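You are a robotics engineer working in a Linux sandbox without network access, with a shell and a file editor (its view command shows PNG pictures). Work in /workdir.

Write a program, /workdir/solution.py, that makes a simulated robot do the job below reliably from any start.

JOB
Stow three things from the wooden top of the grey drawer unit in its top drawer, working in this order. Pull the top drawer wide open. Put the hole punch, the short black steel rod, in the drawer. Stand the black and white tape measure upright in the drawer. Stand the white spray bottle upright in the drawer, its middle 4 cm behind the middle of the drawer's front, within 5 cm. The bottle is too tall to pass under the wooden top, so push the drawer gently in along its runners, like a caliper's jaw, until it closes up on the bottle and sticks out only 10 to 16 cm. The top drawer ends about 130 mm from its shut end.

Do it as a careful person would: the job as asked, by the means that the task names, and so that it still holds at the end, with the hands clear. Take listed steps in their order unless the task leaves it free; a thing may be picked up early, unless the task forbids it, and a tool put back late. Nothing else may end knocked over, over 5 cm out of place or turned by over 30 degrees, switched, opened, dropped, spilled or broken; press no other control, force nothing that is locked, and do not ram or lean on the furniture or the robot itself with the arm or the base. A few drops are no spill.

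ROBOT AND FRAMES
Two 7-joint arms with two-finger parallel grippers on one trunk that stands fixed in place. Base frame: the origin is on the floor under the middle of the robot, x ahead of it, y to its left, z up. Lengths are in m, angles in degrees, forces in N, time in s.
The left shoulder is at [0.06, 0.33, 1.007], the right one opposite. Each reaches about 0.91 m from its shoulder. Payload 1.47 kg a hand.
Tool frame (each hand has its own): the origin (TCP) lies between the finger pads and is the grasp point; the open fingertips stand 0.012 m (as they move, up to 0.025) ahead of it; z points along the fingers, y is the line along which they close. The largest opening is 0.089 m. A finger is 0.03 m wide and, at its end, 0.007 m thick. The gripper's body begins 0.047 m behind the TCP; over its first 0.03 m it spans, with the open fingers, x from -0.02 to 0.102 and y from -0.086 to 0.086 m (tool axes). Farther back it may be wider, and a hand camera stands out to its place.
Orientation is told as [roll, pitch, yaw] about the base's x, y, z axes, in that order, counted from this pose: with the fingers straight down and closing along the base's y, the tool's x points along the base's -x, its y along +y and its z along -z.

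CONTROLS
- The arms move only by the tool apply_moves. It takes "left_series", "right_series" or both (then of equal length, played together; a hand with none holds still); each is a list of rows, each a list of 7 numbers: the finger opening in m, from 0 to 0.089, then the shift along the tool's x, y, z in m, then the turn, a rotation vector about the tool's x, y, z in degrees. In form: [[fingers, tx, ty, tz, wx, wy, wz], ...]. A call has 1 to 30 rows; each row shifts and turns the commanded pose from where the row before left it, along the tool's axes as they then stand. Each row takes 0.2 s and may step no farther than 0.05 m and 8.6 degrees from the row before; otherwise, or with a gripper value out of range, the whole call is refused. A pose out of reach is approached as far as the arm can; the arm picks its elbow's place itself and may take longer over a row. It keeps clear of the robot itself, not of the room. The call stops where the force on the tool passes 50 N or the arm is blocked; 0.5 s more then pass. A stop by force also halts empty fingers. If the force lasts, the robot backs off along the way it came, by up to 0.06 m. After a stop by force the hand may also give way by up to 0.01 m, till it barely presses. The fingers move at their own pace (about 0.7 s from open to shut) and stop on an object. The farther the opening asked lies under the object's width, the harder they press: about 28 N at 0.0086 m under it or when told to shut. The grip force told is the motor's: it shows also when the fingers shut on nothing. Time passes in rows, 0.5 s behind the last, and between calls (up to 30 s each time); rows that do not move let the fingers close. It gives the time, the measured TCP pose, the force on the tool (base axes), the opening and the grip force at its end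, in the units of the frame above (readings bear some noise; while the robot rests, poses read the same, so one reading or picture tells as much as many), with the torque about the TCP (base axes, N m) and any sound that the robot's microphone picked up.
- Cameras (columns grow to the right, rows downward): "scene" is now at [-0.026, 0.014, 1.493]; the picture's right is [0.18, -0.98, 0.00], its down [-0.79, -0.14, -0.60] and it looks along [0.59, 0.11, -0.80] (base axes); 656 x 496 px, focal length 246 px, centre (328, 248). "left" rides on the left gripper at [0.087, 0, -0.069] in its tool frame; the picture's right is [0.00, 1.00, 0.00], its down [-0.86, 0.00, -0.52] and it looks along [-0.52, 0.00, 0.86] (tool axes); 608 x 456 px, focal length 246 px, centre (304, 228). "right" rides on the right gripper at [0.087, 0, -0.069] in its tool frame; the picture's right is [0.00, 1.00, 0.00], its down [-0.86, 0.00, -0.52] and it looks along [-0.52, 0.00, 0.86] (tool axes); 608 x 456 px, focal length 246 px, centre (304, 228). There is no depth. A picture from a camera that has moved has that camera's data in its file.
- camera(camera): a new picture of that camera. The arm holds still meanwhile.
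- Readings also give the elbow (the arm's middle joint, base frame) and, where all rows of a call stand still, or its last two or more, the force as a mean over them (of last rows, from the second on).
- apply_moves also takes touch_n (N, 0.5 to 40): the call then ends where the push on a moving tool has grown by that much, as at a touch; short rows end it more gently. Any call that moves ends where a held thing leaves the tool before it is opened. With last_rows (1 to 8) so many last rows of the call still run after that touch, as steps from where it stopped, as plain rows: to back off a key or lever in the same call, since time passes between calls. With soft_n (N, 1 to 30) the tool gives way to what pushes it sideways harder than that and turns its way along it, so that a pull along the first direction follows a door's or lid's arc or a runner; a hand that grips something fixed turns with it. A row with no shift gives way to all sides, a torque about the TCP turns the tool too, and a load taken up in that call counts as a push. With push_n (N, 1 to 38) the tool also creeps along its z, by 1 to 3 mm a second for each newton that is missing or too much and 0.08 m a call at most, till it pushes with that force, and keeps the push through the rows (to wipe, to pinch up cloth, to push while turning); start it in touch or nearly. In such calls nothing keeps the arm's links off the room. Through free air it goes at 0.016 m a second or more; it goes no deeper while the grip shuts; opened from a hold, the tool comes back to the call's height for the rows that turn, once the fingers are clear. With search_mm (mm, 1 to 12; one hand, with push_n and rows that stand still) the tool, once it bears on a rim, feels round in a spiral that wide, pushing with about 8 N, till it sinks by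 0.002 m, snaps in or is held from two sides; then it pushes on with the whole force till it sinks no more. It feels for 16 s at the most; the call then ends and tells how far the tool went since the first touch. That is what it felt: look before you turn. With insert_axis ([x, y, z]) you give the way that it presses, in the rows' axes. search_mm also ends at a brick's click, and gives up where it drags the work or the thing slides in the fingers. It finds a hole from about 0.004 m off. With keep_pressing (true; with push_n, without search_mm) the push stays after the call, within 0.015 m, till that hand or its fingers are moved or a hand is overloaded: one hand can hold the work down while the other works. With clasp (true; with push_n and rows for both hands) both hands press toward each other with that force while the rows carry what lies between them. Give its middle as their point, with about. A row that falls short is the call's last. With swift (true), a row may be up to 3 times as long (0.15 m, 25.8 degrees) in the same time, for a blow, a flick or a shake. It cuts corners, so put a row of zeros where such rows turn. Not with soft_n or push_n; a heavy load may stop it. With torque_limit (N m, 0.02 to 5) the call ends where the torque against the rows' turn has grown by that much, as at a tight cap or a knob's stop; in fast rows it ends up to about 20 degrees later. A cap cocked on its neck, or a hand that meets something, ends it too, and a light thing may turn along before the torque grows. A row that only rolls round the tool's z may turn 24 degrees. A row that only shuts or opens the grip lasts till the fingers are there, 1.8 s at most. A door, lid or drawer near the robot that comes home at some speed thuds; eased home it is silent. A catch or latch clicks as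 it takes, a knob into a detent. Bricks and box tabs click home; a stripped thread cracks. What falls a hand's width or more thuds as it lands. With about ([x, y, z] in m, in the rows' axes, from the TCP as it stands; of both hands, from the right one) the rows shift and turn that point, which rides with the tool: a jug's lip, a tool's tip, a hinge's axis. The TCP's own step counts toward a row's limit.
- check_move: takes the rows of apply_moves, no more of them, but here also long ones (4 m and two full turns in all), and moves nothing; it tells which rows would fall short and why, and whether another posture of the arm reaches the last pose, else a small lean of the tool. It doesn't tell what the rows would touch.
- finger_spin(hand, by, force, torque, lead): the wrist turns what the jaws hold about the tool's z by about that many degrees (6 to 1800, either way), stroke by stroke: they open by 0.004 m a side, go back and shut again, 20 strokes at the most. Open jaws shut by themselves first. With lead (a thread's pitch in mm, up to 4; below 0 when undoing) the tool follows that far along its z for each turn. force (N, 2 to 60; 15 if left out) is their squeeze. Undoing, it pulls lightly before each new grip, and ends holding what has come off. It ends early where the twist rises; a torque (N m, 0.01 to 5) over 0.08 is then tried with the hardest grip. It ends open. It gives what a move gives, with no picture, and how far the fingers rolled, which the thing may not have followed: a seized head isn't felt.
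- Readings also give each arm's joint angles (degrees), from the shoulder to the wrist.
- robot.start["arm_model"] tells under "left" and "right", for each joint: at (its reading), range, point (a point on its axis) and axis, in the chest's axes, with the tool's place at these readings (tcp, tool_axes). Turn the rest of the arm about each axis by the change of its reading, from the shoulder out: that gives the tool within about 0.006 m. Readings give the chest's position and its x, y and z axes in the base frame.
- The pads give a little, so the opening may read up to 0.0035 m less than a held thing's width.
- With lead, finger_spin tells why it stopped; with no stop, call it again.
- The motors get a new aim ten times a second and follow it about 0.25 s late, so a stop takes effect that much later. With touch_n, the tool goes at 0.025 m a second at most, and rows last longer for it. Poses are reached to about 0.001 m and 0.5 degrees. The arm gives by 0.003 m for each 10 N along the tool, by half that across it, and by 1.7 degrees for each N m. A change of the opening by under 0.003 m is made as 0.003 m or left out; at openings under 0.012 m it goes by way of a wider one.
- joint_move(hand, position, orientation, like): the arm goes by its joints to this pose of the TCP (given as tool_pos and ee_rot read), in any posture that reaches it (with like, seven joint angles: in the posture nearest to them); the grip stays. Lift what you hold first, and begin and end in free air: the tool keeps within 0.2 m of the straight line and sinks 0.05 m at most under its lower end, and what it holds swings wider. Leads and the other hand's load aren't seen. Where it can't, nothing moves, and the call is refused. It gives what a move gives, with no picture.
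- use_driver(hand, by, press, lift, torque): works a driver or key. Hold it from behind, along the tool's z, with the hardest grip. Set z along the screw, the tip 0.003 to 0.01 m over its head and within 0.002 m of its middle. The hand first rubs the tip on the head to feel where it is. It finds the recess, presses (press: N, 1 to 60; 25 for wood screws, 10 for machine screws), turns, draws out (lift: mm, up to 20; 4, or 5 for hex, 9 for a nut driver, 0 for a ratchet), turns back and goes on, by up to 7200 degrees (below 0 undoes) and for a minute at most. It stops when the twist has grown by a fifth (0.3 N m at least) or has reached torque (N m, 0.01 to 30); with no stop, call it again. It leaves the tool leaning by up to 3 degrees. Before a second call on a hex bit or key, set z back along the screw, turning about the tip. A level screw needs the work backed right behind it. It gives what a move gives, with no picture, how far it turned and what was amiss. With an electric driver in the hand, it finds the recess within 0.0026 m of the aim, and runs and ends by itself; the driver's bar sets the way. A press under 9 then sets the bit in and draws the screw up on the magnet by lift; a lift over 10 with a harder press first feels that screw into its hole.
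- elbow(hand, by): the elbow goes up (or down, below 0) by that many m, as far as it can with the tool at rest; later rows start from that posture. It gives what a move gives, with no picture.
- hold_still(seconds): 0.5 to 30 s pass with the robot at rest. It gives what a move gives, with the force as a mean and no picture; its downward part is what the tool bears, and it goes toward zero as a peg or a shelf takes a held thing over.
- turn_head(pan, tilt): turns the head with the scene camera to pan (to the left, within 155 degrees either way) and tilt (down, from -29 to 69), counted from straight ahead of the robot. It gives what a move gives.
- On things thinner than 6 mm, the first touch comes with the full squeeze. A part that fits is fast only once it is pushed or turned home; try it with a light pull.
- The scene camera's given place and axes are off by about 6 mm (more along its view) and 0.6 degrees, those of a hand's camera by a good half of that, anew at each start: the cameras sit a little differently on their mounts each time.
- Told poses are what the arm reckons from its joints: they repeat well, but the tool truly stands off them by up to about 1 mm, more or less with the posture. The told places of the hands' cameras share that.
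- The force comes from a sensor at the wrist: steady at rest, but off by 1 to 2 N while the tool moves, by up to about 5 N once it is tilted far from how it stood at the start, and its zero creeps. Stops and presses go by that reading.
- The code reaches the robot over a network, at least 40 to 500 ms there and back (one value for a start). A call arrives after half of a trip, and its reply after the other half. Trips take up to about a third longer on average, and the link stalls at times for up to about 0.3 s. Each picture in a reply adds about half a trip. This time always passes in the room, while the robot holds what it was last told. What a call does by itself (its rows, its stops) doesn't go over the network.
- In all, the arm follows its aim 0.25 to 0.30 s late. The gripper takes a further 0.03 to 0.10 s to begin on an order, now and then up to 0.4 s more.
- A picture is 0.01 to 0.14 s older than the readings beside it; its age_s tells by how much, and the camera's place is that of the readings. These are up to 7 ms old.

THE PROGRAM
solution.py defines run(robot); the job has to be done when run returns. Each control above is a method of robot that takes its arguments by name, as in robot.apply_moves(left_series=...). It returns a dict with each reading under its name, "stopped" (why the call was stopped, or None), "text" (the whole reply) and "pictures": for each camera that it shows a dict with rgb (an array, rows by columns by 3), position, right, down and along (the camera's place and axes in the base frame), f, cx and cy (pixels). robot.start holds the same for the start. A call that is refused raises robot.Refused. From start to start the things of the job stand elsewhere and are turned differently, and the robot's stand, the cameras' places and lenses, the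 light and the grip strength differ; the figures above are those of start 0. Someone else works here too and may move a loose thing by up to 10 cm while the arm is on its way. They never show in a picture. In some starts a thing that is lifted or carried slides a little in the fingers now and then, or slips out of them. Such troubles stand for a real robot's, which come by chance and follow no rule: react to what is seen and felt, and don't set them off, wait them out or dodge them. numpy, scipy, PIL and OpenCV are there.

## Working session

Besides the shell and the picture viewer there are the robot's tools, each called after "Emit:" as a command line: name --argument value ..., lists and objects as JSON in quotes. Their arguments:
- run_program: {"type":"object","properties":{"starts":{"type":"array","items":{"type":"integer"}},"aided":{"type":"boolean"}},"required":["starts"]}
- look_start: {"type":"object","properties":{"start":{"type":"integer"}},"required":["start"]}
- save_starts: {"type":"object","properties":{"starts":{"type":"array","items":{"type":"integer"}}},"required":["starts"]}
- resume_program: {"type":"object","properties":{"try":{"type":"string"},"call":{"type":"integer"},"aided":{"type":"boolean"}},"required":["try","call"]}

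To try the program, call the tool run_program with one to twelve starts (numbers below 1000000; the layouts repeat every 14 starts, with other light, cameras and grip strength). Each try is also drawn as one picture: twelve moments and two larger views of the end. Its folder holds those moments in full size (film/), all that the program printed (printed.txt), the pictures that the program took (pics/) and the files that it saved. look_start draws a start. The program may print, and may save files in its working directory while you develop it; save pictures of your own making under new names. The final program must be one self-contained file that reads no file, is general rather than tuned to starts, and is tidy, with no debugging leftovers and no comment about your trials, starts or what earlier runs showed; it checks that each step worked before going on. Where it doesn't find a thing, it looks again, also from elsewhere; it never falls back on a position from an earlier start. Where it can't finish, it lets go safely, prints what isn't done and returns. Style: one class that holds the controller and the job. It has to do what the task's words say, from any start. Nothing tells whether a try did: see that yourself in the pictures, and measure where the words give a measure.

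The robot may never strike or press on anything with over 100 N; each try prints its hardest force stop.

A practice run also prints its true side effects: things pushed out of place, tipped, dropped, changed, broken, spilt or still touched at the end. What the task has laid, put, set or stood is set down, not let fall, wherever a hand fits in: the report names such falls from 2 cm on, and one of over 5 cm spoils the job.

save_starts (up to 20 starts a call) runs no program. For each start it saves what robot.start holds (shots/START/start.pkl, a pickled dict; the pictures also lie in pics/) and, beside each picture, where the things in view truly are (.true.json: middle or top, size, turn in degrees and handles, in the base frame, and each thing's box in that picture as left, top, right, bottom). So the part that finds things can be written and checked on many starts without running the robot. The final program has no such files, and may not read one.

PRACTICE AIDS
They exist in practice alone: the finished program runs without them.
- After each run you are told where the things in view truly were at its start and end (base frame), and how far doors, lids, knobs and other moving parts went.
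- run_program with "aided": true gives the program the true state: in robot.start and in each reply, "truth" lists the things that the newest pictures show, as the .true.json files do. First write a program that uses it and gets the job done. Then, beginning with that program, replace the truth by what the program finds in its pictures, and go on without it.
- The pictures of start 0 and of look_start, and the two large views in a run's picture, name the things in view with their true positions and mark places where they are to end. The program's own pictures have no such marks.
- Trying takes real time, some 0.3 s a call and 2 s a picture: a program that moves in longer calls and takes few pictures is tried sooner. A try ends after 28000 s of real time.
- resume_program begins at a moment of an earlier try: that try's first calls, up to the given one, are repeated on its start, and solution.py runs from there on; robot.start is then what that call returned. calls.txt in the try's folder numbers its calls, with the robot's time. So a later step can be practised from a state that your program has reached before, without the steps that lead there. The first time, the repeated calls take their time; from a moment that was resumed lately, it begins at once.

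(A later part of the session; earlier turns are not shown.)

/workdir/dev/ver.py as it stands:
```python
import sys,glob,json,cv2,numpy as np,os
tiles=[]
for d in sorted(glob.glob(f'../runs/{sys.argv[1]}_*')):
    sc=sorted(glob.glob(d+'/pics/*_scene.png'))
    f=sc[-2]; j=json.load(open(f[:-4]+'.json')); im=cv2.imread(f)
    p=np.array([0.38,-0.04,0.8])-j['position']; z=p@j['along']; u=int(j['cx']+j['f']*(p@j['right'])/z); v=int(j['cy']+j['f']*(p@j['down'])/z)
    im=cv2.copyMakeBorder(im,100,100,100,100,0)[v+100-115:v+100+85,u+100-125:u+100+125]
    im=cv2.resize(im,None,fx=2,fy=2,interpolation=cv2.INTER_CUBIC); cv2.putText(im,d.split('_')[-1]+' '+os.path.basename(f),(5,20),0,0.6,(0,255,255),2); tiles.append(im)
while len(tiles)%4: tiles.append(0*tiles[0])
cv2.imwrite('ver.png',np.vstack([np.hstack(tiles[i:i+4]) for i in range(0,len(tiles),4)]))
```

View /workdir/dev/slips.png

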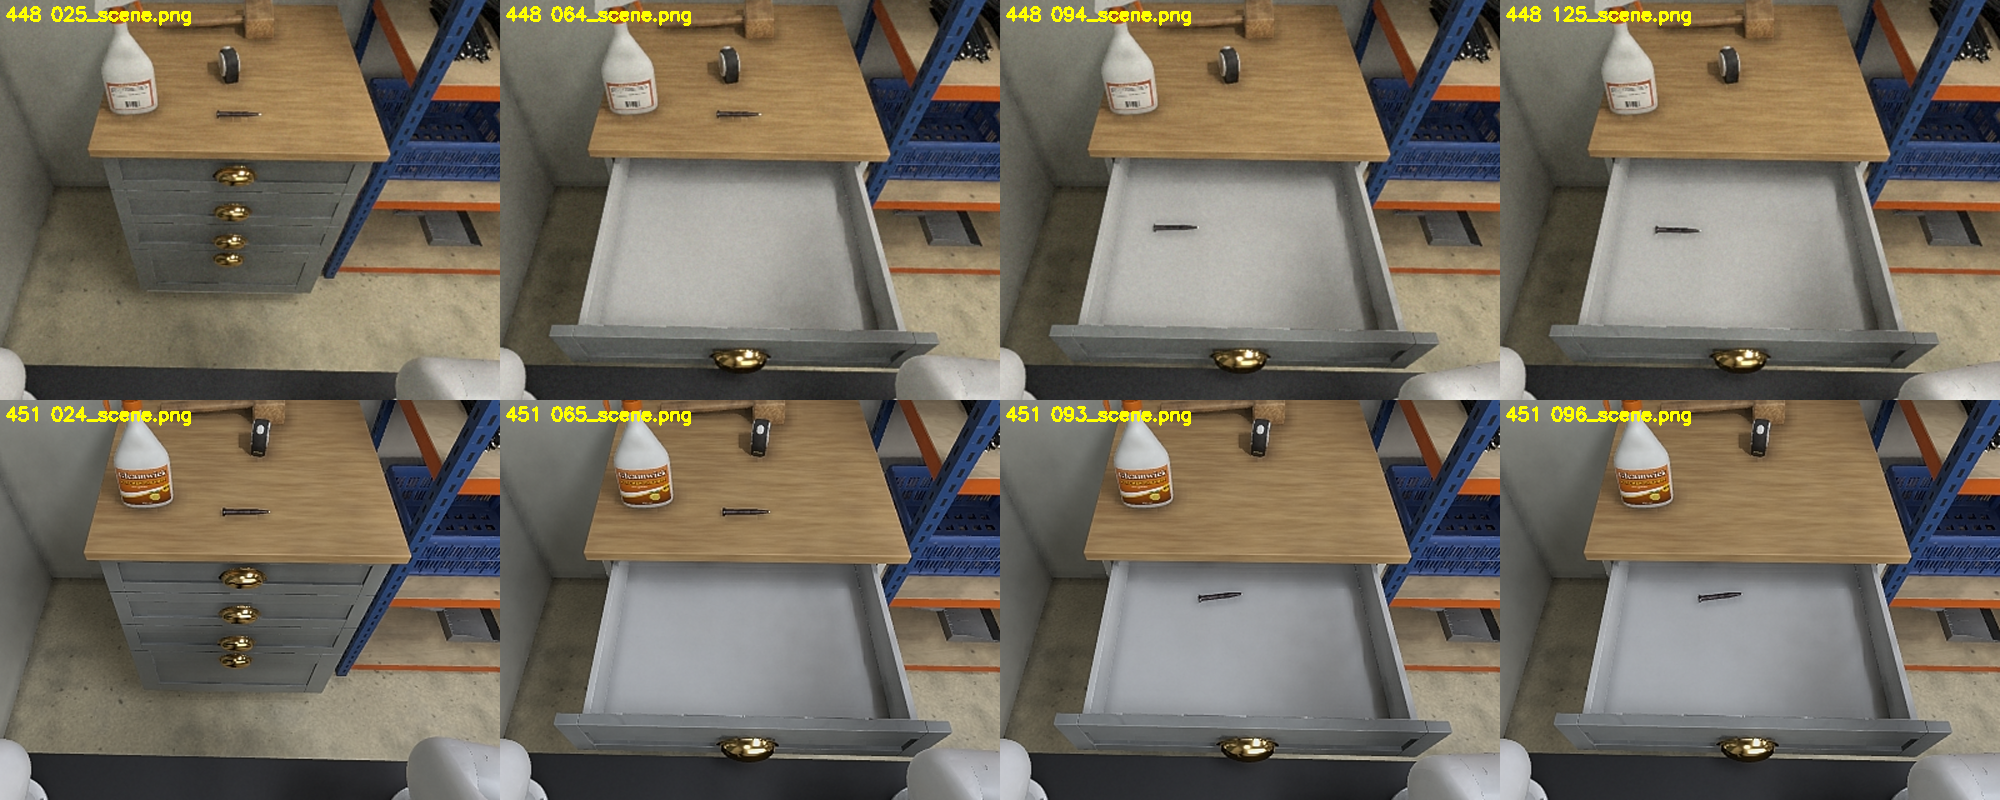

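Emit:
run_program --starts '[454,455,456,457,458,459,460,461,462,463,464,465]' --aided false

```text
start 454: the program ran to its end; ended at 304 s after 173 calls; force stops 0; side effects: none; picture: runs/066_start454/film.png
truly, at the start (base frame, m): top drawer middle [0.775, -0.05, 0.779], slid to 0.0 (shut 0.0, open 0.475); hole punch middle [0.648, -0.053, 0.901], turned 180.0 degrees; tape measure middle [0.77, -0.068, 0.928], turned 19.0 degrees; spray bottle middle [0.677, 0.182, 1.03], turned 158.0 degrees; spray bottle trigger middle [0.711, 0.168, 1.12], turned to -0.0 degrees (shut 0.0, open 20.0)
truly, at the end (base frame, m): top drawer middle [0.652, -0.05, 0.779], slid to 0.1231 (shut 0.0, open 0.475); spray bottle middle [0.513, -0.055, 0.895], turned 90.0 degrees; spray bottle trigger middle [0.512, -0.091, 0.986], turned to -0.0 degrees (shut 0.0, open 20.0)
truly, parts that move: top drawer slides from 0 (shut) to 475 (open) mm: 0 at the start, 0 to 394.4 on the way, 123.1 at the end; spray bottle trigger turns from 0 (shut) to 20 (open) degrees: -0 at the start, -0 to -0 on the way, -0 at the end; second drawer slides from 0 (shut) to 475 (open) mm: 0 at the start, 0 to 0 on the way, 0 at the end; third drawer slides from 0 (shut) to 475 (open) mm: 0 at the start, 0 to 0 on the way, 0 at the end
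The job is done.

start 455: the program ran to its end; ended at 351 s after 166 calls; force stops 0; side effects: none; picture: runs/066_start455/film.png
truly, at the start (base frame, m): top drawer middle [0.775, -0.05, 0.779], slid to 0.0 (shut 0.0, open 0.475); hole punch middle [0.648, -0.053, 0.901], turned 180.0 degrees; tape measure middle [0.728, 0.033, 0.928], turned -18.0 degrees; spray bottle middle [0.699, 0.209, 1.03], turned 126.0 degrees; spray bottle trigger middle [0.72, 0.179, 1.12], turned to -0.0 degrees (shut 0.0, open 20.0)
truly, at the end (base frame, m): top drawer middle [0.652, -0.05, 0.779], slid to 0.1229 (shut 0.0, open 0.475); spray bottle middle [0.513, -0.051, 0.895], turned 90.0 degrees; spray bottle trigger middle [0.512, -0.087, 0.986], turned to -0.0 degrees (shut 0.0, open 20.0)
truly, parts that move: top drawer slides from 0 (shut) to 475 (open) mm: 0 at the start, 0 to 396.1 on the way, 122.9 at the end; spray bottle trigger turns from 0 (shut) to 20 (open) degrees: -0 at the start, -0 to -0 on the way, -0 at the end; second drawer slides from 0 (shut) to 475 (open) mm: 0 at the start, 0 to 0 on the way, 0 at the end; third drawer slides from 0 (shut) to 475 (open) mm: 0 at the start, 0 to 0 on the way, 0 at the end
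The job is done.

start 456: the program ran to its end; ended at 306 s after 179 calls; force stops 0; side effects: none; picture: runs/066_start456/film.png
truly, at the start (base frame, m): top drawer middle [0.775, -0.1, 0.779], slid to 0.0 (shut 0.0, open 0.475); hole punch middle [0.648, -0.103, 0.901], turned 180.0 degrees; tape measure middle [0.68, -0.246, 0.928], turned 107.0 degrees; spray bottle middle [0.737, -0.039, 1.03], turned 97.0 degrees; spray bottle trigger middle [0.741, -0.075, 1.12], turned to -0.0 degrees (shut 0.0, open 20.0)
truly, at the end (base frame, m): top drawer middle [0.651, -0.1, 0.779], slid to 0.1242 (shut 0.0, open 0.475); spray bottle middle [0.513, -0.103, 0.895], turned -90.0 degrees; spray bottle trigger middle [0.513, -0.066, 0.986], turned to -0.0 degrees (shut 0.0, open 20.0)
truly, parts that move: top drawer slides from 0 (shut) to 475 (open) mm: 0 at the start, 0 to 394.9 on the way, 124.2 at the end; spray bottle trigger turns from 0 (shut) to 20 (open) degrees: -0 at the start, -0 to -0 on the way, -0 at the end; second drawer slides from 0 (shut) to 475 (open) mm: 0 at the start, 0 to 0 on the way, 0 at the end; third drawer slides from 0 (shut) to 475 (open) mm: 0 at the start, 0 to 0 on the way, 0 at the end
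The job is done.

start 457: the program ran to its end; ended at 312 s after 179 calls; force stops 0; side effects: none; picture: runs/066_start457/film.png
truly, at the start (base frame, m): top drawer middle [0.775, 0.0, 0.779], slid to 0.0 (shut 0.0, open 0.475); hole punch middle [0.648, -0.003, 0.901], turned 180.0 degrees; tape measure middle [0.69, -0.151, 0.928], turned 123.0 degrees; spray bottle middle [0.742, 0.247, 1.03], turned 42.0 degrees; spray bottle trigger middle [0.715, 0.223, 1.12], turned to -0.0 degrees (shut 0.0, open 20.0)
truly, at the end (base frame, m): top drawer middle [0.65, 0.0, 0.779], slid to 0.1252 (shut 0.0, open 0.475); tape measure middle [0.619, -0.125, 0.794], turned 120.0 degrees; spray bottle middle [0.513, 0.008, 0.895], turned -90.0 degrees
truly, parts that move: top drawer slides from 0 (shut) to 475 (open) mm: 0 at the start, 0 to 395 on the way, 125.2 at the end; spray bottle trigger turns from 0 (shut) to 20 (open) degrees: -0 at the start, -0 to -0 on the way, -0 at the end; second drawer slides from 0 (shut) to 475 (open) mm: 0 at the start, 0 to 0 on the way, 0 at the end; third drawer slides from 0 (shut) to 475 (open) mm: 0 at the start, 0 to 0 on the way, 0 at the end
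The job is done.

start 458: the program ran to its end; ended at 386 s after 241 calls; force stops 0; side effects: none; picture: runs/066_start458/film.png
truly, at the start (base frame, m): top drawer middle [0.775, -0.05, 0.779], slid to 0.0 (shut 0.0, open 0.475); hole punch middle [0.648, -0.053, 0.901], turned 180.0 degrees; tape measure middle [0.754, -0.073, 0.928], turned -89.0 degrees; spray bottle middle [0.709, 0.07, 1.03], turned -108.0 degrees; spray bottle trigger middle [0.72, 0.105, 1.12], turned to -0.0 degrees (shut 0.0, open 20.0)
truly, at the end (base frame, m): top drawer middle [0.65, -0.05, 0.779], slid to 0.1253 (shut 0.0, open 0.475); tape measure middle [0.659, -0.183, 0.794], turned 149.0 degrees; spray bottle middle [0.513, -0.051, 0.895], turned -90.0 degrees
truly, parts that move: top drawer slides from 0 (shut) to 475 (open) mm: 0 at the start, 0 to 395.4 on the way, 125.3 at the end; spray bottle trigger turns from 0 (shut) to 20 (open) degrees: -0 at the start, -0 to -0 on the way, -0 at the end; second drawer slides from 0 (shut) to 475 (open) mm: 0 at the start, 0 to 0 on the way, 0 at the end; third drawer slides from 0 (shut) to 475 (open) mm: 0 at the start, 0 to 0 on the way, 0 at the end
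Trouble: the right hand did not arrive: stopped in row 4 (right hand): the held thing left the tool.
Trouble: the right hand did not arrive: out of reach.
The job is done.

start 459: the program ran to its end; ended at 560 s after 314 calls; force stops 0; side effects: none; picture: runs/066_start459/film.png
truly, at the start (base frame, m): top drawer middle [0.725, -0.05, 0.779], slid to 0.0 (shut 0.0, open 0.475); hole punch middle [0.598, -0.053, 0.901], turned 180.0 degrees; tape measure middle [0.803, 0.131, 0.928], turned 70.0 degrees; spray bottle middle [0.601, 0.061, 1.03], turned 12.0 degrees; spray bottle trigger middle [0.565, 0.053, 1.12], turned to -0.0 degrees (shut 0.0, open 20.0)
truly, at the end (base frame, m): top drawer middle [0.602, -0.05, 0.779], slid to 0.1227 (shut 0.0, open 0.475); spray bottle middle [0.463, -0.044, 0.895], turned -91.0 degrees
truly, parts that move: top drawer slides from 0 (shut) to 475 (open) mm: 0 at the start, 0 to 344.9 on the way, 122.7 at the end; spray bottle trigger turns from 0 (shut) to 20 (open) degrees: -0 at the start, -0 to -0 on the way, -0 at the end; second drawer slides from 0 (shut) to 475 (open) mm: 0 at the start, 0 to 0 on the way, 0 at the end; third drawer slides from 0 (shut) to 475 (open) mm: 0 at the start, 0 to 0 on the way, 0 at the end
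Trouble: the spray bottle slid in the jaws.
Trouble: the spray bottle slid in the jaws.
Trouble: the spray bottle slid in the jaws.
The job is done.

start 460: the program ran to its end; ended at 423 s after 247 calls; force stops 0; side effects: none; picture: runs/066_start460/film.png
truly, at the start (base frame, m): top drawer middle [0.725, -0.05, 0.779], slid to 0.0 (shut 0.0, open 0.475); hole punch middle [0.598, -0.053, 0.901], turned 180.0 degrees; tape measure middle [0.518, -0.085, 0.928], turned 6.0 degrees; spray bottle middle [0.61, 0.097, 1.03], turned 89.0 degrees; spray bottle trigger middle [0.609, 0.061, 1.12], turned to -0.0 degrees (shut 0.0, open 20.0)
truly, at the end (base frame, m): top drawer middle [0.599, -0.05, 0.779], slid to 0.1258 (shut 0.0, open 0.475); tape measure middle [0.557, 0.076, 0.794], turned 0.0 degrees; spray bottle middle [0.463, -0.051, 0.895], turned 90.0 degrees; spray bottle trigger middle [0.463, -0.088, 0.986], turned to -0.0 degrees (shut 0.0, open 20.0)
truly, parts that move: top drawer slides from 0 (shut) to 475 (open) mm: 0 at the start, 0 to 345.1 on the way, 125.8 at the end; spray bottle trigger turns from 0 (shut) to 20 (open) degrees: -0 at the start, -0 to -0 on the way, -0 at the end; second drawer slides from 0 (shut) to 475 (open) mm: 0 at the start, 0 to 0 on the way, 0 at the end; third drawer slides from 0 (shut) to 475 (open) mm: 0 at the start, 0 to 0 on the way, 0 at the end
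Trouble: there is no clear way for the hole punch.
Trouble: there is no clear way for the hole punch.
The job is done.

start 461: the program ran to its end; ended at 315 s after 178 calls; force stops 0; side effects: none; picture: runs/066_start461/film.png
truly, at the start (base frame, m): top drawer middle [0.775, -0.05, 0.779], slid to 0.0 (shut 0.0, open 0.475); hole punch middle [0.648, -0.053, 0.901], turned 180.0 degrees; tape measure middle [0.727, -0.139, 0.928], turned -97.0 degrees; spray bottle middle [0.681, 0.1, 1.03], turned -146.0 degrees; spray bottle trigger middle [0.711, 0.121, 1.12], turned to -0.0 degrees (shut 0.0, open 20.0)
truly, at the end (base frame, m): top drawer middle [0.65, -0.05, 0.779], slid to 0.1249 (shut 0.0, open 0.475); spray bottle middle [0.513, -0.054, 0.895], turned 90.0 degrees; spray bottle trigger middle [0.512, -0.09, 0.986], turned to -0.0 degrees (shut 0.0, open 20.0)
truly, parts that move: top drawer slides from 0 (shut) to 475 (open) mm: 0 at the start, 0 to 395.2 on the way, 124.9 at the end; spray bottle trigger turns from 0 (shut) to 20 (open) degrees: -0 at the start, -0 to -0 on the way, -0 at the end; second drawer slides from 0 (shut) to 475 (open) mm: 0 at the start, 0 to 0 on the way, 0 at the end; third drawer slides from 0 (shut) to 475 (open) mm: 0 at the start, 0 to 0 on the way, 0 at the end
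The job is done.

start 462: the program ran to its end; ended at 298 s after 174 calls; force stops 0; side effects: none; picture: runs/066_start462/film.png
truly, at the start (base frame, m): top drawer middle [0.775, -0.05, 0.779], slid to 0.0 (shut 0.0, open 0.475); hole punch middle [0.648, -0.053, 0.901], turned 180.0 degrees; tape measure middle [0.794, -0.031, 0.928], turned 16.0 degrees; spray bottle middle [0.674, 0.179, 1.03], turned 98.0 degrees; spray bottle trigger middle [0.679, 0.142, 1.12], turned to -0.0 degrees (shut 0.0, open 20.0)
truly, at the end (base frame, m): top drawer middle [0.65, -0.05, 0.779], slid to 0.1247 (shut 0.0, open 0.475); spray bottle middle [0.513, -0.052, 0.895], turned 90.0 degrees; spray bottle trigger middle [0.512, -0.089, 0.986], turned to -0.0 degrees (shut 0.0, open 20.0)
truly, parts that move: top drawer slides from 0 (shut) to 475 (open) mm: 0 at the start, 0 to 394.2 on the way, 124.7 at the end; spray bottle trigger turns from 0 (shut) to 20 (open) degrees: -0 at the start, -0 to -0 on the way, -0 at the end; second drawer slides from 0 (shut) to 475 (open) mm: 0 at the start, 0 to 0 on the way, 0 at the end; third drawer slides from 0 (shut) to 475 (open) mm: 0 at the start, 0 to 0 on the way, 0 at the end
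The job is done.

start 463: the program ran to its end; ended at 432 s after 244 calls; force stops 0; side effects: none; picture: runs/066_start463/film.png
truly, at the start (base frame, m): top drawer middle [0.725, -0.05, 0.779], slid to 0.0 (shut 0.0, open 0.475); hole punch middle [0.598, -0.053, 0.901], turned 180.0 degrees; tape measure middle [0.806, -0.082, 0.928], turned -74.0 degrees; spray bottle middle [0.656, 0.121, 1.03], turned -46.0 degrees; spray bottle trigger middle [0.631, 0.147, 1.12], turned to -0.0 degrees (shut 0.0, open 20.0)
truly, at the end (base frame, m): top drawer middle [0.596, -0.05, 0.779], slid to 0.1288 (shut 0.0, open 0.475); tape measure middle [0.517, -0.174, 0.794], turned 152.0 degrees; spray bottle middle [0.463, -0.023, 0.895], turned -91.0 degrees
truly, parts that move: top drawer slides from 0 (shut) to 475 (open) mm: 0 at the start, 0 to 344.3 on the way, 128.8 at the end; spray bottle trigger turns from 0 (shut) to 20 (open) degrees: -0 at the start, -0 to -0 on the way, -0 at the end; second drawer slides from 0 (shut) to 475 (open) mm: 0 at the start, 0 to 0 on the way, 0 at the end; third drawer slides from 0 (shut) to 475 (open) mm: 0 at the start, 0 to 0 on the way, 0 at the end
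Trouble: the right hand did not arrive: stopped in row 4 (right hand): the held thing left the tool.
The job is done.

start 464: the program ran to its end; ended at 355 s after 180 calls; force stops 0; side effects: none; picture: runs/066_start464/film.png
truly, at the start (base frame, m): top drawer middle [0.775, 0.0, 0.779], slid to 0.0 (shut 0.0, open 0.475); hole punch middle [0.648, -0.003, 0.901], turned 180.0 degrees; tape measure middle [0.792, -0.072, 0.928], turned 158.0 degrees; spray bottle middle [0.716, 0.136, 1.03], turned -93.0 degrees; spray bottle trigger middle [0.718, 0.173, 1.12], turned to -0.0 degrees (shut 0.0, open 20.0)
truly, at the end (base frame, m): top drawer middle [0.651, 0.0, 0.779], slid to 0.1236 (shut 0.0, open 0.475); spray bottle middle [0.513, -0.004, 0.895], turned -90.0 degrees
truly, parts that move: top drawer slides from 0 (shut) to 475 (open) mm: 0 at the start, 0 to 394 on the way, 123.6 at the end; spray bottle trigger turns from 0 (shut) to 20 (open) degrees: -0 at the start, -0 to -0 on the way, -0 at the end; second drawer slides from 0 (shut) to 475 (open) mm: 0 at the start, 0 to 0 on the way, 0 at the end; third drawer slides from 0 (shut) to 475 (open) mm: 0 at the start, 0 to 0 on the way, 0 at the end
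The job is done.

start 465: the program ran to its end; ended at 366 s after 173 calls; force stops 0; side effects: none; picture: runs/066_start465/film.png
truly, at the start (base frame, m): top drawer middle [0.725, -0.05, 0.779], slid to 0.0 (shut 0.0, open 0.475); hole punch middle [0.598, -0.053, 0.901], turned 180.0 degrees; tape measure middle [0.819, -0.09, 0.928], turned 170.0 degrees; spray bottle middle [0.638, 0.154, 1.03], turned -84.0 degrees; spray bottle trigger middle [0.634, 0.191, 1.12], turned to -0.0 degrees (shut 0.0, open 20.0)
truly, at the end (base frame, m): top drawer middle [0.6, -0.05, 0.779], slid to 0.1249 (shut 0.0, open 0.475); spray bottle middle [0.463, -0.043, 0.895], turned -90.0 degrees
truly, parts that move: top drawer slides from 0 (shut) to 475 (open) mm: 0 at the start, 0 to 344.3 on the way, 124.9 at the end; spray bottle trigger turns from 0 (shut) to 20 (open) degrees: -0 at the start, -0 to -0 on the way, -0 at the end; second drawer slides from 0 (shut) to 475 (open) mm: 0 at the start, 0 to 0 on the way, 0 at the end; third drawer slides from 0 (shut) to 475 (open) mm: 0 at the start, 0 to 0 on the way, 0 at the end
The job is done.
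```

Emit:
run_program --starts '[466,467,468,469,470,471,472,473,474,475,476,477]' --aided false

```text
start 466: the program ran to its end; ended at 514 s after 236 calls; force stops 0; side effects: none; picture: runs/067_start466/film.png
truly, at the start (base frame, m): top drawer middle [0.775, 0.0, 0.779], slid to 0.0 (shut 0.0, open 0.475); hole punch middle [0.648, -0.003, 0.901], turned 180.0 degrees; tape measure middle [0.838, 0.003, 0.928], turned -134.0 degrees; spray bottle middle [0.66, 0.21, 1.03], turned 38.0 degrees; spray bottle trigger middle [0.631, 0.187, 1.12], turned to -0.0 degrees (shut 0.0, open 20.0)
truly, at the end (base frame, m): top drawer middle [0.65, 0.0, 0.779], slid to 0.1255 (shut 0.0, open 0.475); spray bottle middle [0.513, 0.003, 0.895], turned -90.0 degrees
truly, parts that move: top drawer slides from 0 (shut) to 475 (open) mm: 0 at the start, 0 to 394.4 on the way, 125.5 at the end; spray bottle trigger turns from 0 (shut) to 20 (open) degrees: -0 at the start, -0 to -0 on the way, -0 at the end; second drawer slides from 0 (shut) to 475 (open) mm: 0 at the start, 0 to 0 on the way, 0 at the end; third drawer slides from 0 (shut) to 475 (open) mm: 0 at the start, 0 to 0 on the way, 0 at the end
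Trouble: the left hand did not arrive: stopped in row 21 (left hand): the held thing left the tool.
The job is done.

start 467: the program ran to its end; ended at 499 s after 278 calls; force stops 0; side effects: none; picture: runs/067_start467/film.png
truly, at the start (base frame, m): top drawer middle [0.725, -0.05, 0.779], slid to 0.0 (shut 0.0, open 0.475); hole punch middle [0.598, -0.053, 0.901], turned 180.0 degrees; tape measure middle [0.739, -0.131, 0.928], turned 1.0 degrees; spray bottle middle [0.634, 0.177, 1.03], turned 66.0 degrees; spray bottle trigger middle [0.619, 0.144, 1.12], turned to -0.0 degrees (shut 0.0, open 20.0)
truly, at the end (base frame, m): top drawer middle [0.601, -0.05, 0.779], slid to 0.1243 (shut 0.0, open 0.475); tape measure middle [0.561, -0.186, 0.794], turned -30.0 degrees; spray bottle middle [0.463, -0.055, 0.895], turned -90.0 degrees
truly, parts that move: top drawer slides from 0 (shut) to 475 (open) mm: 0 at the start, 0 to 345.8 on the way, 124.3 at the end; spray bottle trigger turns from 0 (shut) to 20 (open) degrees: -0 at the start, -0 to -0 on the way, -0 at the end; second drawer slides from 0 (shut) to 475 (open) mm: 0 at the start, 0 to 0 on the way, 0 at the end; third drawer slides from 0 (shut) to 475 (open) mm: 0 at the start, 0 to 0 on the way, 0 at the end
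Trouble: the right hand did not arrive: stopped in row 6 (right hand): the held thing left the tool.
Trouble: the left hand did not arrive: stopped in row 26 (left hand): the held thing left the tool.
The job is done.

start 468: the program ran to its end; ended at 306 s after 172 calls; force stops 0; side effects: none; picture: runs/067_start468/film.png
truly, at the start (base frame, m): top drawer middle [0.775, -0.05, 0.779], slid to 0.0 (shut 0.0, open 0.475); hole punch middle [0.648, -0.053, 0.901], turned 180.0 degrees; tape measure middle [0.77, -0.068, 0.928], turned 19.0 degrees; spray bottle middle [0.677, 0.182, 1.03], turned 158.0 degrees; spray bottle trigger middle [0.711, 0.168, 1.12], turned to -0.0 degrees (shut 0.0, open 20.0)
truly, at the end (base frame, m): top drawer middle [0.651, -0.05, 0.779], slid to 0.1238 (shut 0.0, open 0.475); tape measure middle [0.619, 0.077, 0.794], turned 30.0 degrees; spray bottle middle [0.513, -0.056, 0.895], turned 90.0 degrees; spray bottle trigger middle [0.513, -0.093, 0.986], turned to -0.0 degrees (shut 0.0, open 20.0)
truly, parts that move: top drawer slides from 0 (shut) to 475 (open) mm: 0 at the start, 0 to 394.8 on the way, 123.8 at the end; spray bottle trigger turns from 0 (shut) to 20 (open) degrees: -0 at the start, -0 to -0 on the way, -0 at the end; second drawer slides from 0 (shut) to 475 (open) mm: 0 at the start, 0 to 0 on the way, 0 at the end; third drawer slides from 0 (shut) to 475 (open) mm: 0 at the start, 0 to 0 on the way, 0 at the end
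The job is done.

start 469: the program ran to its end; ended at 283 s after 170 calls; force stops 0; side effects: none; picture: runs/067_start469/film.png
truly, at the start (base frame, m): top drawer middle [0.775, -0.05, 0.779], slid to 0.0 (shut 0.0, open 0.475); hole punch middle [0.648, -0.053, 0.901], turned 180.0 degrees; tape measure middle [0.728, 0.034, 0.928], turned -18.0 degrees; spray bottle middle [0.698, 0.209, 1.03], turned 126.0 degrees
truly, at the end (base frame, m): top drawer middle [0.651, -0.05, 0.779], slid to 0.1236 (shut 0.0, open 0.475); spray bottle middle [0.513, -0.051, 0.895], turned 90.0 degrees; spray bottle trigger middle [0.512, -0.087, 0.986], turned to -0.0 degrees (shut 0.0, open 20.0)
truly, parts that move: top drawer slides from 0 (shut) to 475 (open) mm: 0 at the start, 0 to 395.2 on the way, 123.6 at the end; second drawer slides from 0 (shut) to 475 (open) mm: 0 at the start, 0 to 0 on the way, 0 at the end; third drawer slides from 0 (shut) to 475 (open) mm: 0 at the start, 0 to 0 on the way, 0 at the end; spray bottle trigger turns from 0 (shut) to 20 (open) degrees: -0 at the start, -0 to -0 on the way, -0 at the end
The job is done.

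start 470: the program ran to its end; ended at 337 s after 175 calls; force stops 0; side effects: none; picture: runs/067_start470/film.png
truly, at the start (base frame, m): top drawer middle [0.775, -0.1, 0.779], slid to 0.0 (shut 0.0, open 0.475); hole punch middle [0.648, -0.103, 0.901], turned 180.0 degrees; tape measure middle [0.68, -0.246, 0.928], turned 107.0 degrees; spray bottle middle [0.737, -0.039, 1.03], turned 97.0 degrees
truly, at the end (base frame, m): top drawer middle [0.65, -0.1, 0.779], slid to 0.1246 (shut 0.0, open 0.475); spray bottle middle [0.513, -0.102, 0.895], turned 90.0 degrees; spray bottle trigger middle [0.513, -0.138, 0.986], turned to -0.0 degrees (shut 0.0, open 20.0)
truly, parts that move: top drawer slides from 0 (shut) to 475 (open) mm: 0 at the start, 0 to 394.1 on the way, 124.6 at the end; spray bottle trigger turns from 0 (shut) to 20 (open) degrees: -0 at the start, -0 to -0 on the way, -0 at the end; second drawer slides from 0 (shut) to 475 (open) mm: 0 at the start, 0 to 0 on the way, 0 at the end; third drawer slides from 0 (shut) to 475 (open) mm: 0 at the start, 0 to 0 on the way, 0 at the end
The job is done.

start 471: the program ran to its end; ended at 368 s after 218 calls; force stops 0; side effects: none; picture: runs/067_start471/film.png
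truly, at the start (base frame, m): top drawer middle [0.775, 0.0, 0.779], slid to 0.0 (shut 0.0, open 0.475); hole punch middle [0.648, -0.003, 0.901], turned 180.0 degrees; tape measure middle [0.69, -0.151, 0.928], turned 123.0 degrees; spray bottle middle [0.742, 0.247, 1.03], turned 42.0 degrees; spray bottle trigger middle [0.715, 0.223, 1.12], turned to -0.0 degrees (shut 0.0, open 20.0)
truly, at the end (base frame, m): top drawer middle [0.651, 0.0, 0.779], slid to 0.1239 (shut 0.0, open 0.475); tape measure middle [0.622, -0.133, 0.794], turned 120.0 degrees; spray bottle middle [0.513, 0.008, 0.895], turned -90.0 degrees
truly, parts that move: top drawer slides from 0 (shut) to 475 (open) mm: 0 at the start, 0 to 394.7 on the way, 123.9 at the end; spray bottle trigger turns from 0 (shut) to 20 (open) degrees: -0 at the start, -0 to -0 on the way, -0 at the end; second drawer slides from 0 (shut) to 475 (open) mm: 0 at the start, 0 to 0 on the way, 0 at the end; third drawer slides from 0 (shut) to 475 (open) mm: 0 at the start, 0 to 0 on the way, 0 at the end
Trouble: the spray bottle slid in the jaws.
The job is done.

start 472: the program ran to its end; ended at 352 s after 207 calls; force stops 0; side effects: none; picture: runs/067_start472/film.png
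truly, at the start (base frame, m): top drawer middle [0.775, -0.05, 0.779], slid to 0.0 (shut 0.0, open 0.475); hole punch middle [0.648, -0.053, 0.901], turned 180.0 degrees; tape measure middle [0.754, -0.073, 0.928], turned -89.0 degrees; spray bottle middle [0.709, 0.07, 1.03], turned -108.0 degrees; spray bottle trigger middle [0.72, 0.105, 1.12], turned to -0.0 degrees (shut 0.0, open 20.0)
truly, at the end (base frame, m): top drawer middle [0.651, -0.05, 0.779], slid to 0.1244 (shut 0.0, open 0.475); tape measure middle [0.62, 0.078, 0.794], turned -60.0 degrees; spray bottle middle [0.513, -0.049, 0.895], turned -90.0 degrees
truly, parts that move: top drawer slides from 0 (shut) to 475 (open) mm: 0 at the start, 0 to 395.7 on the way, 124.4 at the end; spray bottle trigger turns from 0 (shut) to 20 (open) degrees: -0 at the start, -0 to -0 on the way, -0 at the end; second drawer slides from 0 (shut) to 475 (open) mm: 0 at the start, 0 to 0 on the way, 0 at the end; third drawer slides from 0 (shut) to 475 (open) mm: 0 at the start, 0 to 0 on the way, 0 at the end
The job is done.

start 473: the program ran to its end; ended at 634 s after 382 calls; force stops 0; side effects: none; picture: runs/067_start473/film.png
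truly, at the start (base frame, m): top drawer middle [0.725, -0.05, 0.779], slid to 0.0 (shut 0.0, open 0.475); hole punch middle [0.598, -0.053, 0.901], turned 180.0 degrees; tape measure middle [0.803, 0.131, 0.928], turned 70.0 degrees; spray bottle middle [0.601, 0.061, 1.03], turned 12.0 degrees; spray bottle trigger middle [0.565, 0.054, 1.12], turned to -0.0 degrees (shut 0.0, open 20.0)
truly, at the end (base frame, m): top drawer middle [0.6, -0.05, 0.779], slid to 0.1252 (shut 0.0, open 0.475); hole punch middle [0.519, 0.079, 0.766], turned 42.0 degrees; spray bottle middle [0.463, -0.05, 0.895], turned 90.0 degrees; spray bottle trigger middle [0.463, -0.087, 0.986], turned to -0.0 degrees (shut 0.0, open 20.0)
truly, parts that move: top drawer slides from 0 (shut) to 475 (open) mm: 0 at the start, 0 to 345.1 on the way, 125.2 at the end; spray bottle trigger turns from 0 (shut) to 20 (open) degrees: -0 at the start, -0 to -0 on the way, -0 at the end; second drawer slides from 0 (shut) to 475 (open) mm: 0 at the start, 0 to 0 on the way, 0 at the end; third drawer slides from 0 (shut) to 475 (open) mm: 0 at the start, 0 to 0 on the way, 0 at the end
Trouble: the right hand did not arrive: stopped in row 1 (right hand): the held thing left the tool.
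Trouble: the right hand did not arrive: stopped in row 19 (right hand): the held thing left the tool.
Trouble: the left hand did not arrive: stopped in row 18 (left hand): the held thing left the tool.
Trouble: the tape measure is not where it was seen before.
Trouble: the tape measure is not where it was seen before.
Trouble: the tape measure is not where it was seen before.
The job is done.

start 474: the program ran to its end; ended at 387 s after 178 calls; force stops 0; side effects: none; picture: runs/067_start474/film.png
truly, at the start (base frame, m): top drawer middle [0.725, -0.05, 0.779], slid to 0.0 (shut 0.0, open 0.475); hole punch middle [0.598, -0.053, 0.901], turned 180.0 degrees; tape measure middle [0.518, -0.085, 0.928], turned 6.0 degrees; spray bottle middle [0.61, 0.097, 1.03], turned 89.0 degrees; spray bottle trigger middle [0.609, 0.061, 1.12], turned to -0.0 degrees (shut 0.0, open 20.0)
truly, at the end (base frame, m): top drawer middle [0.602, -0.05, 0.779], slid to 0.1232 (shut 0.0, open 0.475); tape measure middle [0.6, -0.18, 0.794], turned 15.0 degrees; spray bottle middle [0.463, -0.051, 0.895], turned 90.0 degrees; spray bottle trigger middle [0.462, -0.088, 0.986], turned to -0.0 degrees (shut 0.0, open 20.0)
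truly, parts that move: top drawer slides from 0 (shut) to 475 (open) mm: 0 at the start, 0 to 345.4 on the way, 123.2 at the end; spray bottle trigger turns from 0 (shut) to 20 (open) degrees: -0 at the start, -0 to -0 on the way, -0 at the end; second drawer slides from 0 (shut) to 475 (open) mm: 0 at the start, 0 to 0 on the way, 0 at the end; third drawer slides from 0 (shut) to 475 (open) mm: 0 at the start, 0 to 0 on the way, 0 at the end
The job is done.

start 475: the program ran to its end; ended at 387 s after 174 calls; force stops 0; side effects: none; picture: runs/067_start475/film.png
truly, at the start (base frame, m): top drawer middle [0.775, -0.05, 0.779], slid to 0.0 (shut 0.0, open 0.475); hole punch middle [0.648, -0.053, 0.901], turned 180.0 degrees; tape measure middle [0.727, -0.139, 0.928], turned -97.0 degrees; spray bottle middle [0.681, 0.1, 1.03], turned -146.0 degrees; spray bottle trigger middle [0.711, 0.121, 1.12], turned to -0.0 degrees (shut 0.0, open 20.0)
truly, at the end (base frame, m): top drawer middle [0.65, -0.05, 0.779], slid to 0.1253 (shut 0.0, open 0.475); spray bottle middle [0.513, -0.045, 0.895], turned -90.0 degrees
truly, parts that move: top drawer slides from 0 (shut) to 475 (open) mm: 0 at the start, 0 to 394 on the way, 125.3 at the end; spray bottle trigger turns from 0 (shut) to 20 (open) degrees: -0 at the start, -0 to -0 on the way, -0 at the end; second drawer slides from 0 (shut) to 475 (open) mm: 0 at the start, 0 to 0 on the way, 0 at the end; third drawer slides from 0 (shut) to 475 (open) mm: 0 at the start, 0 to 0 on the way, 0 at the end
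The job is done.

start 476: the program ran to its end; ended at 310 s after 174 calls; force stops 0; side effects: none; picture: runs/067_start476/film.png
truly, at the start (base frame, m): top drawer middle [0.775, -0.05, 0.779], slid to 0.0 (shut 0.0, open 0.475); hole punch middle [0.648, -0.053, 0.901], turned 180.0 degrees; tape measure middle [0.794, -0.031, 0.928], turned 16.0 degrees; spray bottle middle [0.674, 0.179, 1.03], turned 98.0 degrees; spray bottle trigger middle [0.679, 0.142, 1.12], turned to -0.0 degrees (shut 0.0, open 20.0)
truly, at the end (base frame, m): top drawer middle [0.65, -0.05, 0.779], slid to 0.1248 (shut 0.0, open 0.475); spray bottle middle [0.513, -0.053, 0.895], turned 90.0 degrees; spray bottle trigger middle [0.512, -0.09, 0.986], turned to -0.0 degrees (shut 0.0, open 20.0)
truly, parts that move: top drawer slides from 0 (shut) to 475 (open) mm: 0 at the start, 0 to 395.9 on the way, 124.8 at the end; spray bottle trigger turns from 0 (shut) to 20 (open) degrees: -0 at the start, -0 to -0 on the way, -0 at the end; second drawer slides from 0 (shut) to 475 (open) mm: 0 at the start, 0 to 0 on the way, 0 at the end; third drawer slides from 0 (shut) to 475 (open) mm: 0 at the start, 0 to 0 on the way, 0 at the end
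The job is done.

start 477: the program ran to its end; ended at 352 s after 170 calls; force stops 0; side effects: none; picture: runs/067_start477/film.png
truly, at the start (base frame, m): top drawer middle [0.725, -0.05, 0.779], slid to 0.0 (shut 0.0, open 0.475); hole punch middle [0.598, -0.053, 0.901], turned 180.0 degrees; tape measure middle [0.806, -0.082, 0.928], turned -74.0 degrees; spray bottle middle [0.656, 0.121, 1.03], turned -46.0 degrees; spray bottle trigger middle [0.631, 0.147, 1.12], turned to -0.0 degrees (shut 0.0, open 20.0)
truly, at the end (base frame, m): top drawer middle [0.6, -0.05, 0.779], slid to 0.1254 (shut 0.0, open 0.475); tape measure middle [0.603, -0.187, 0.794], turned -150.0 degrees; spray bottle middle [0.463, -0.05, 0.895], turned -90.0 degrees
truly, parts that move: top drawer slides from 0 (shut) to 475 (open) mm: 0 at the start, 0 to 344.9 on the way, 125.4 at the end; spray bottle trigger turns from 0 (shut) to 20 (open) degrees: -0 at the start, -0 to -0 on the way, -0 at the end; second drawer slides from 0 (shut) to 475 (open) mm: 0 at the start, 0 to 0 on the way, 0 at the end; third drawer slides from 0 (shut) to 475 (open) mm: 0 at the start, 0 to 0 on the way, 0 at the end
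The job is done.
```

```bash
cd /workdir/dev; md5sum stow.py ../solution.py; python ver.py 066; cp ver.png ver066.png; python ver.py 067; cp ver.png ver067.png
```

```text
165c0a87758e7c5bae80278a6694cb08  stow.py
165c0a87758e7c5bae80278a6694cb08  ../solution.py
```

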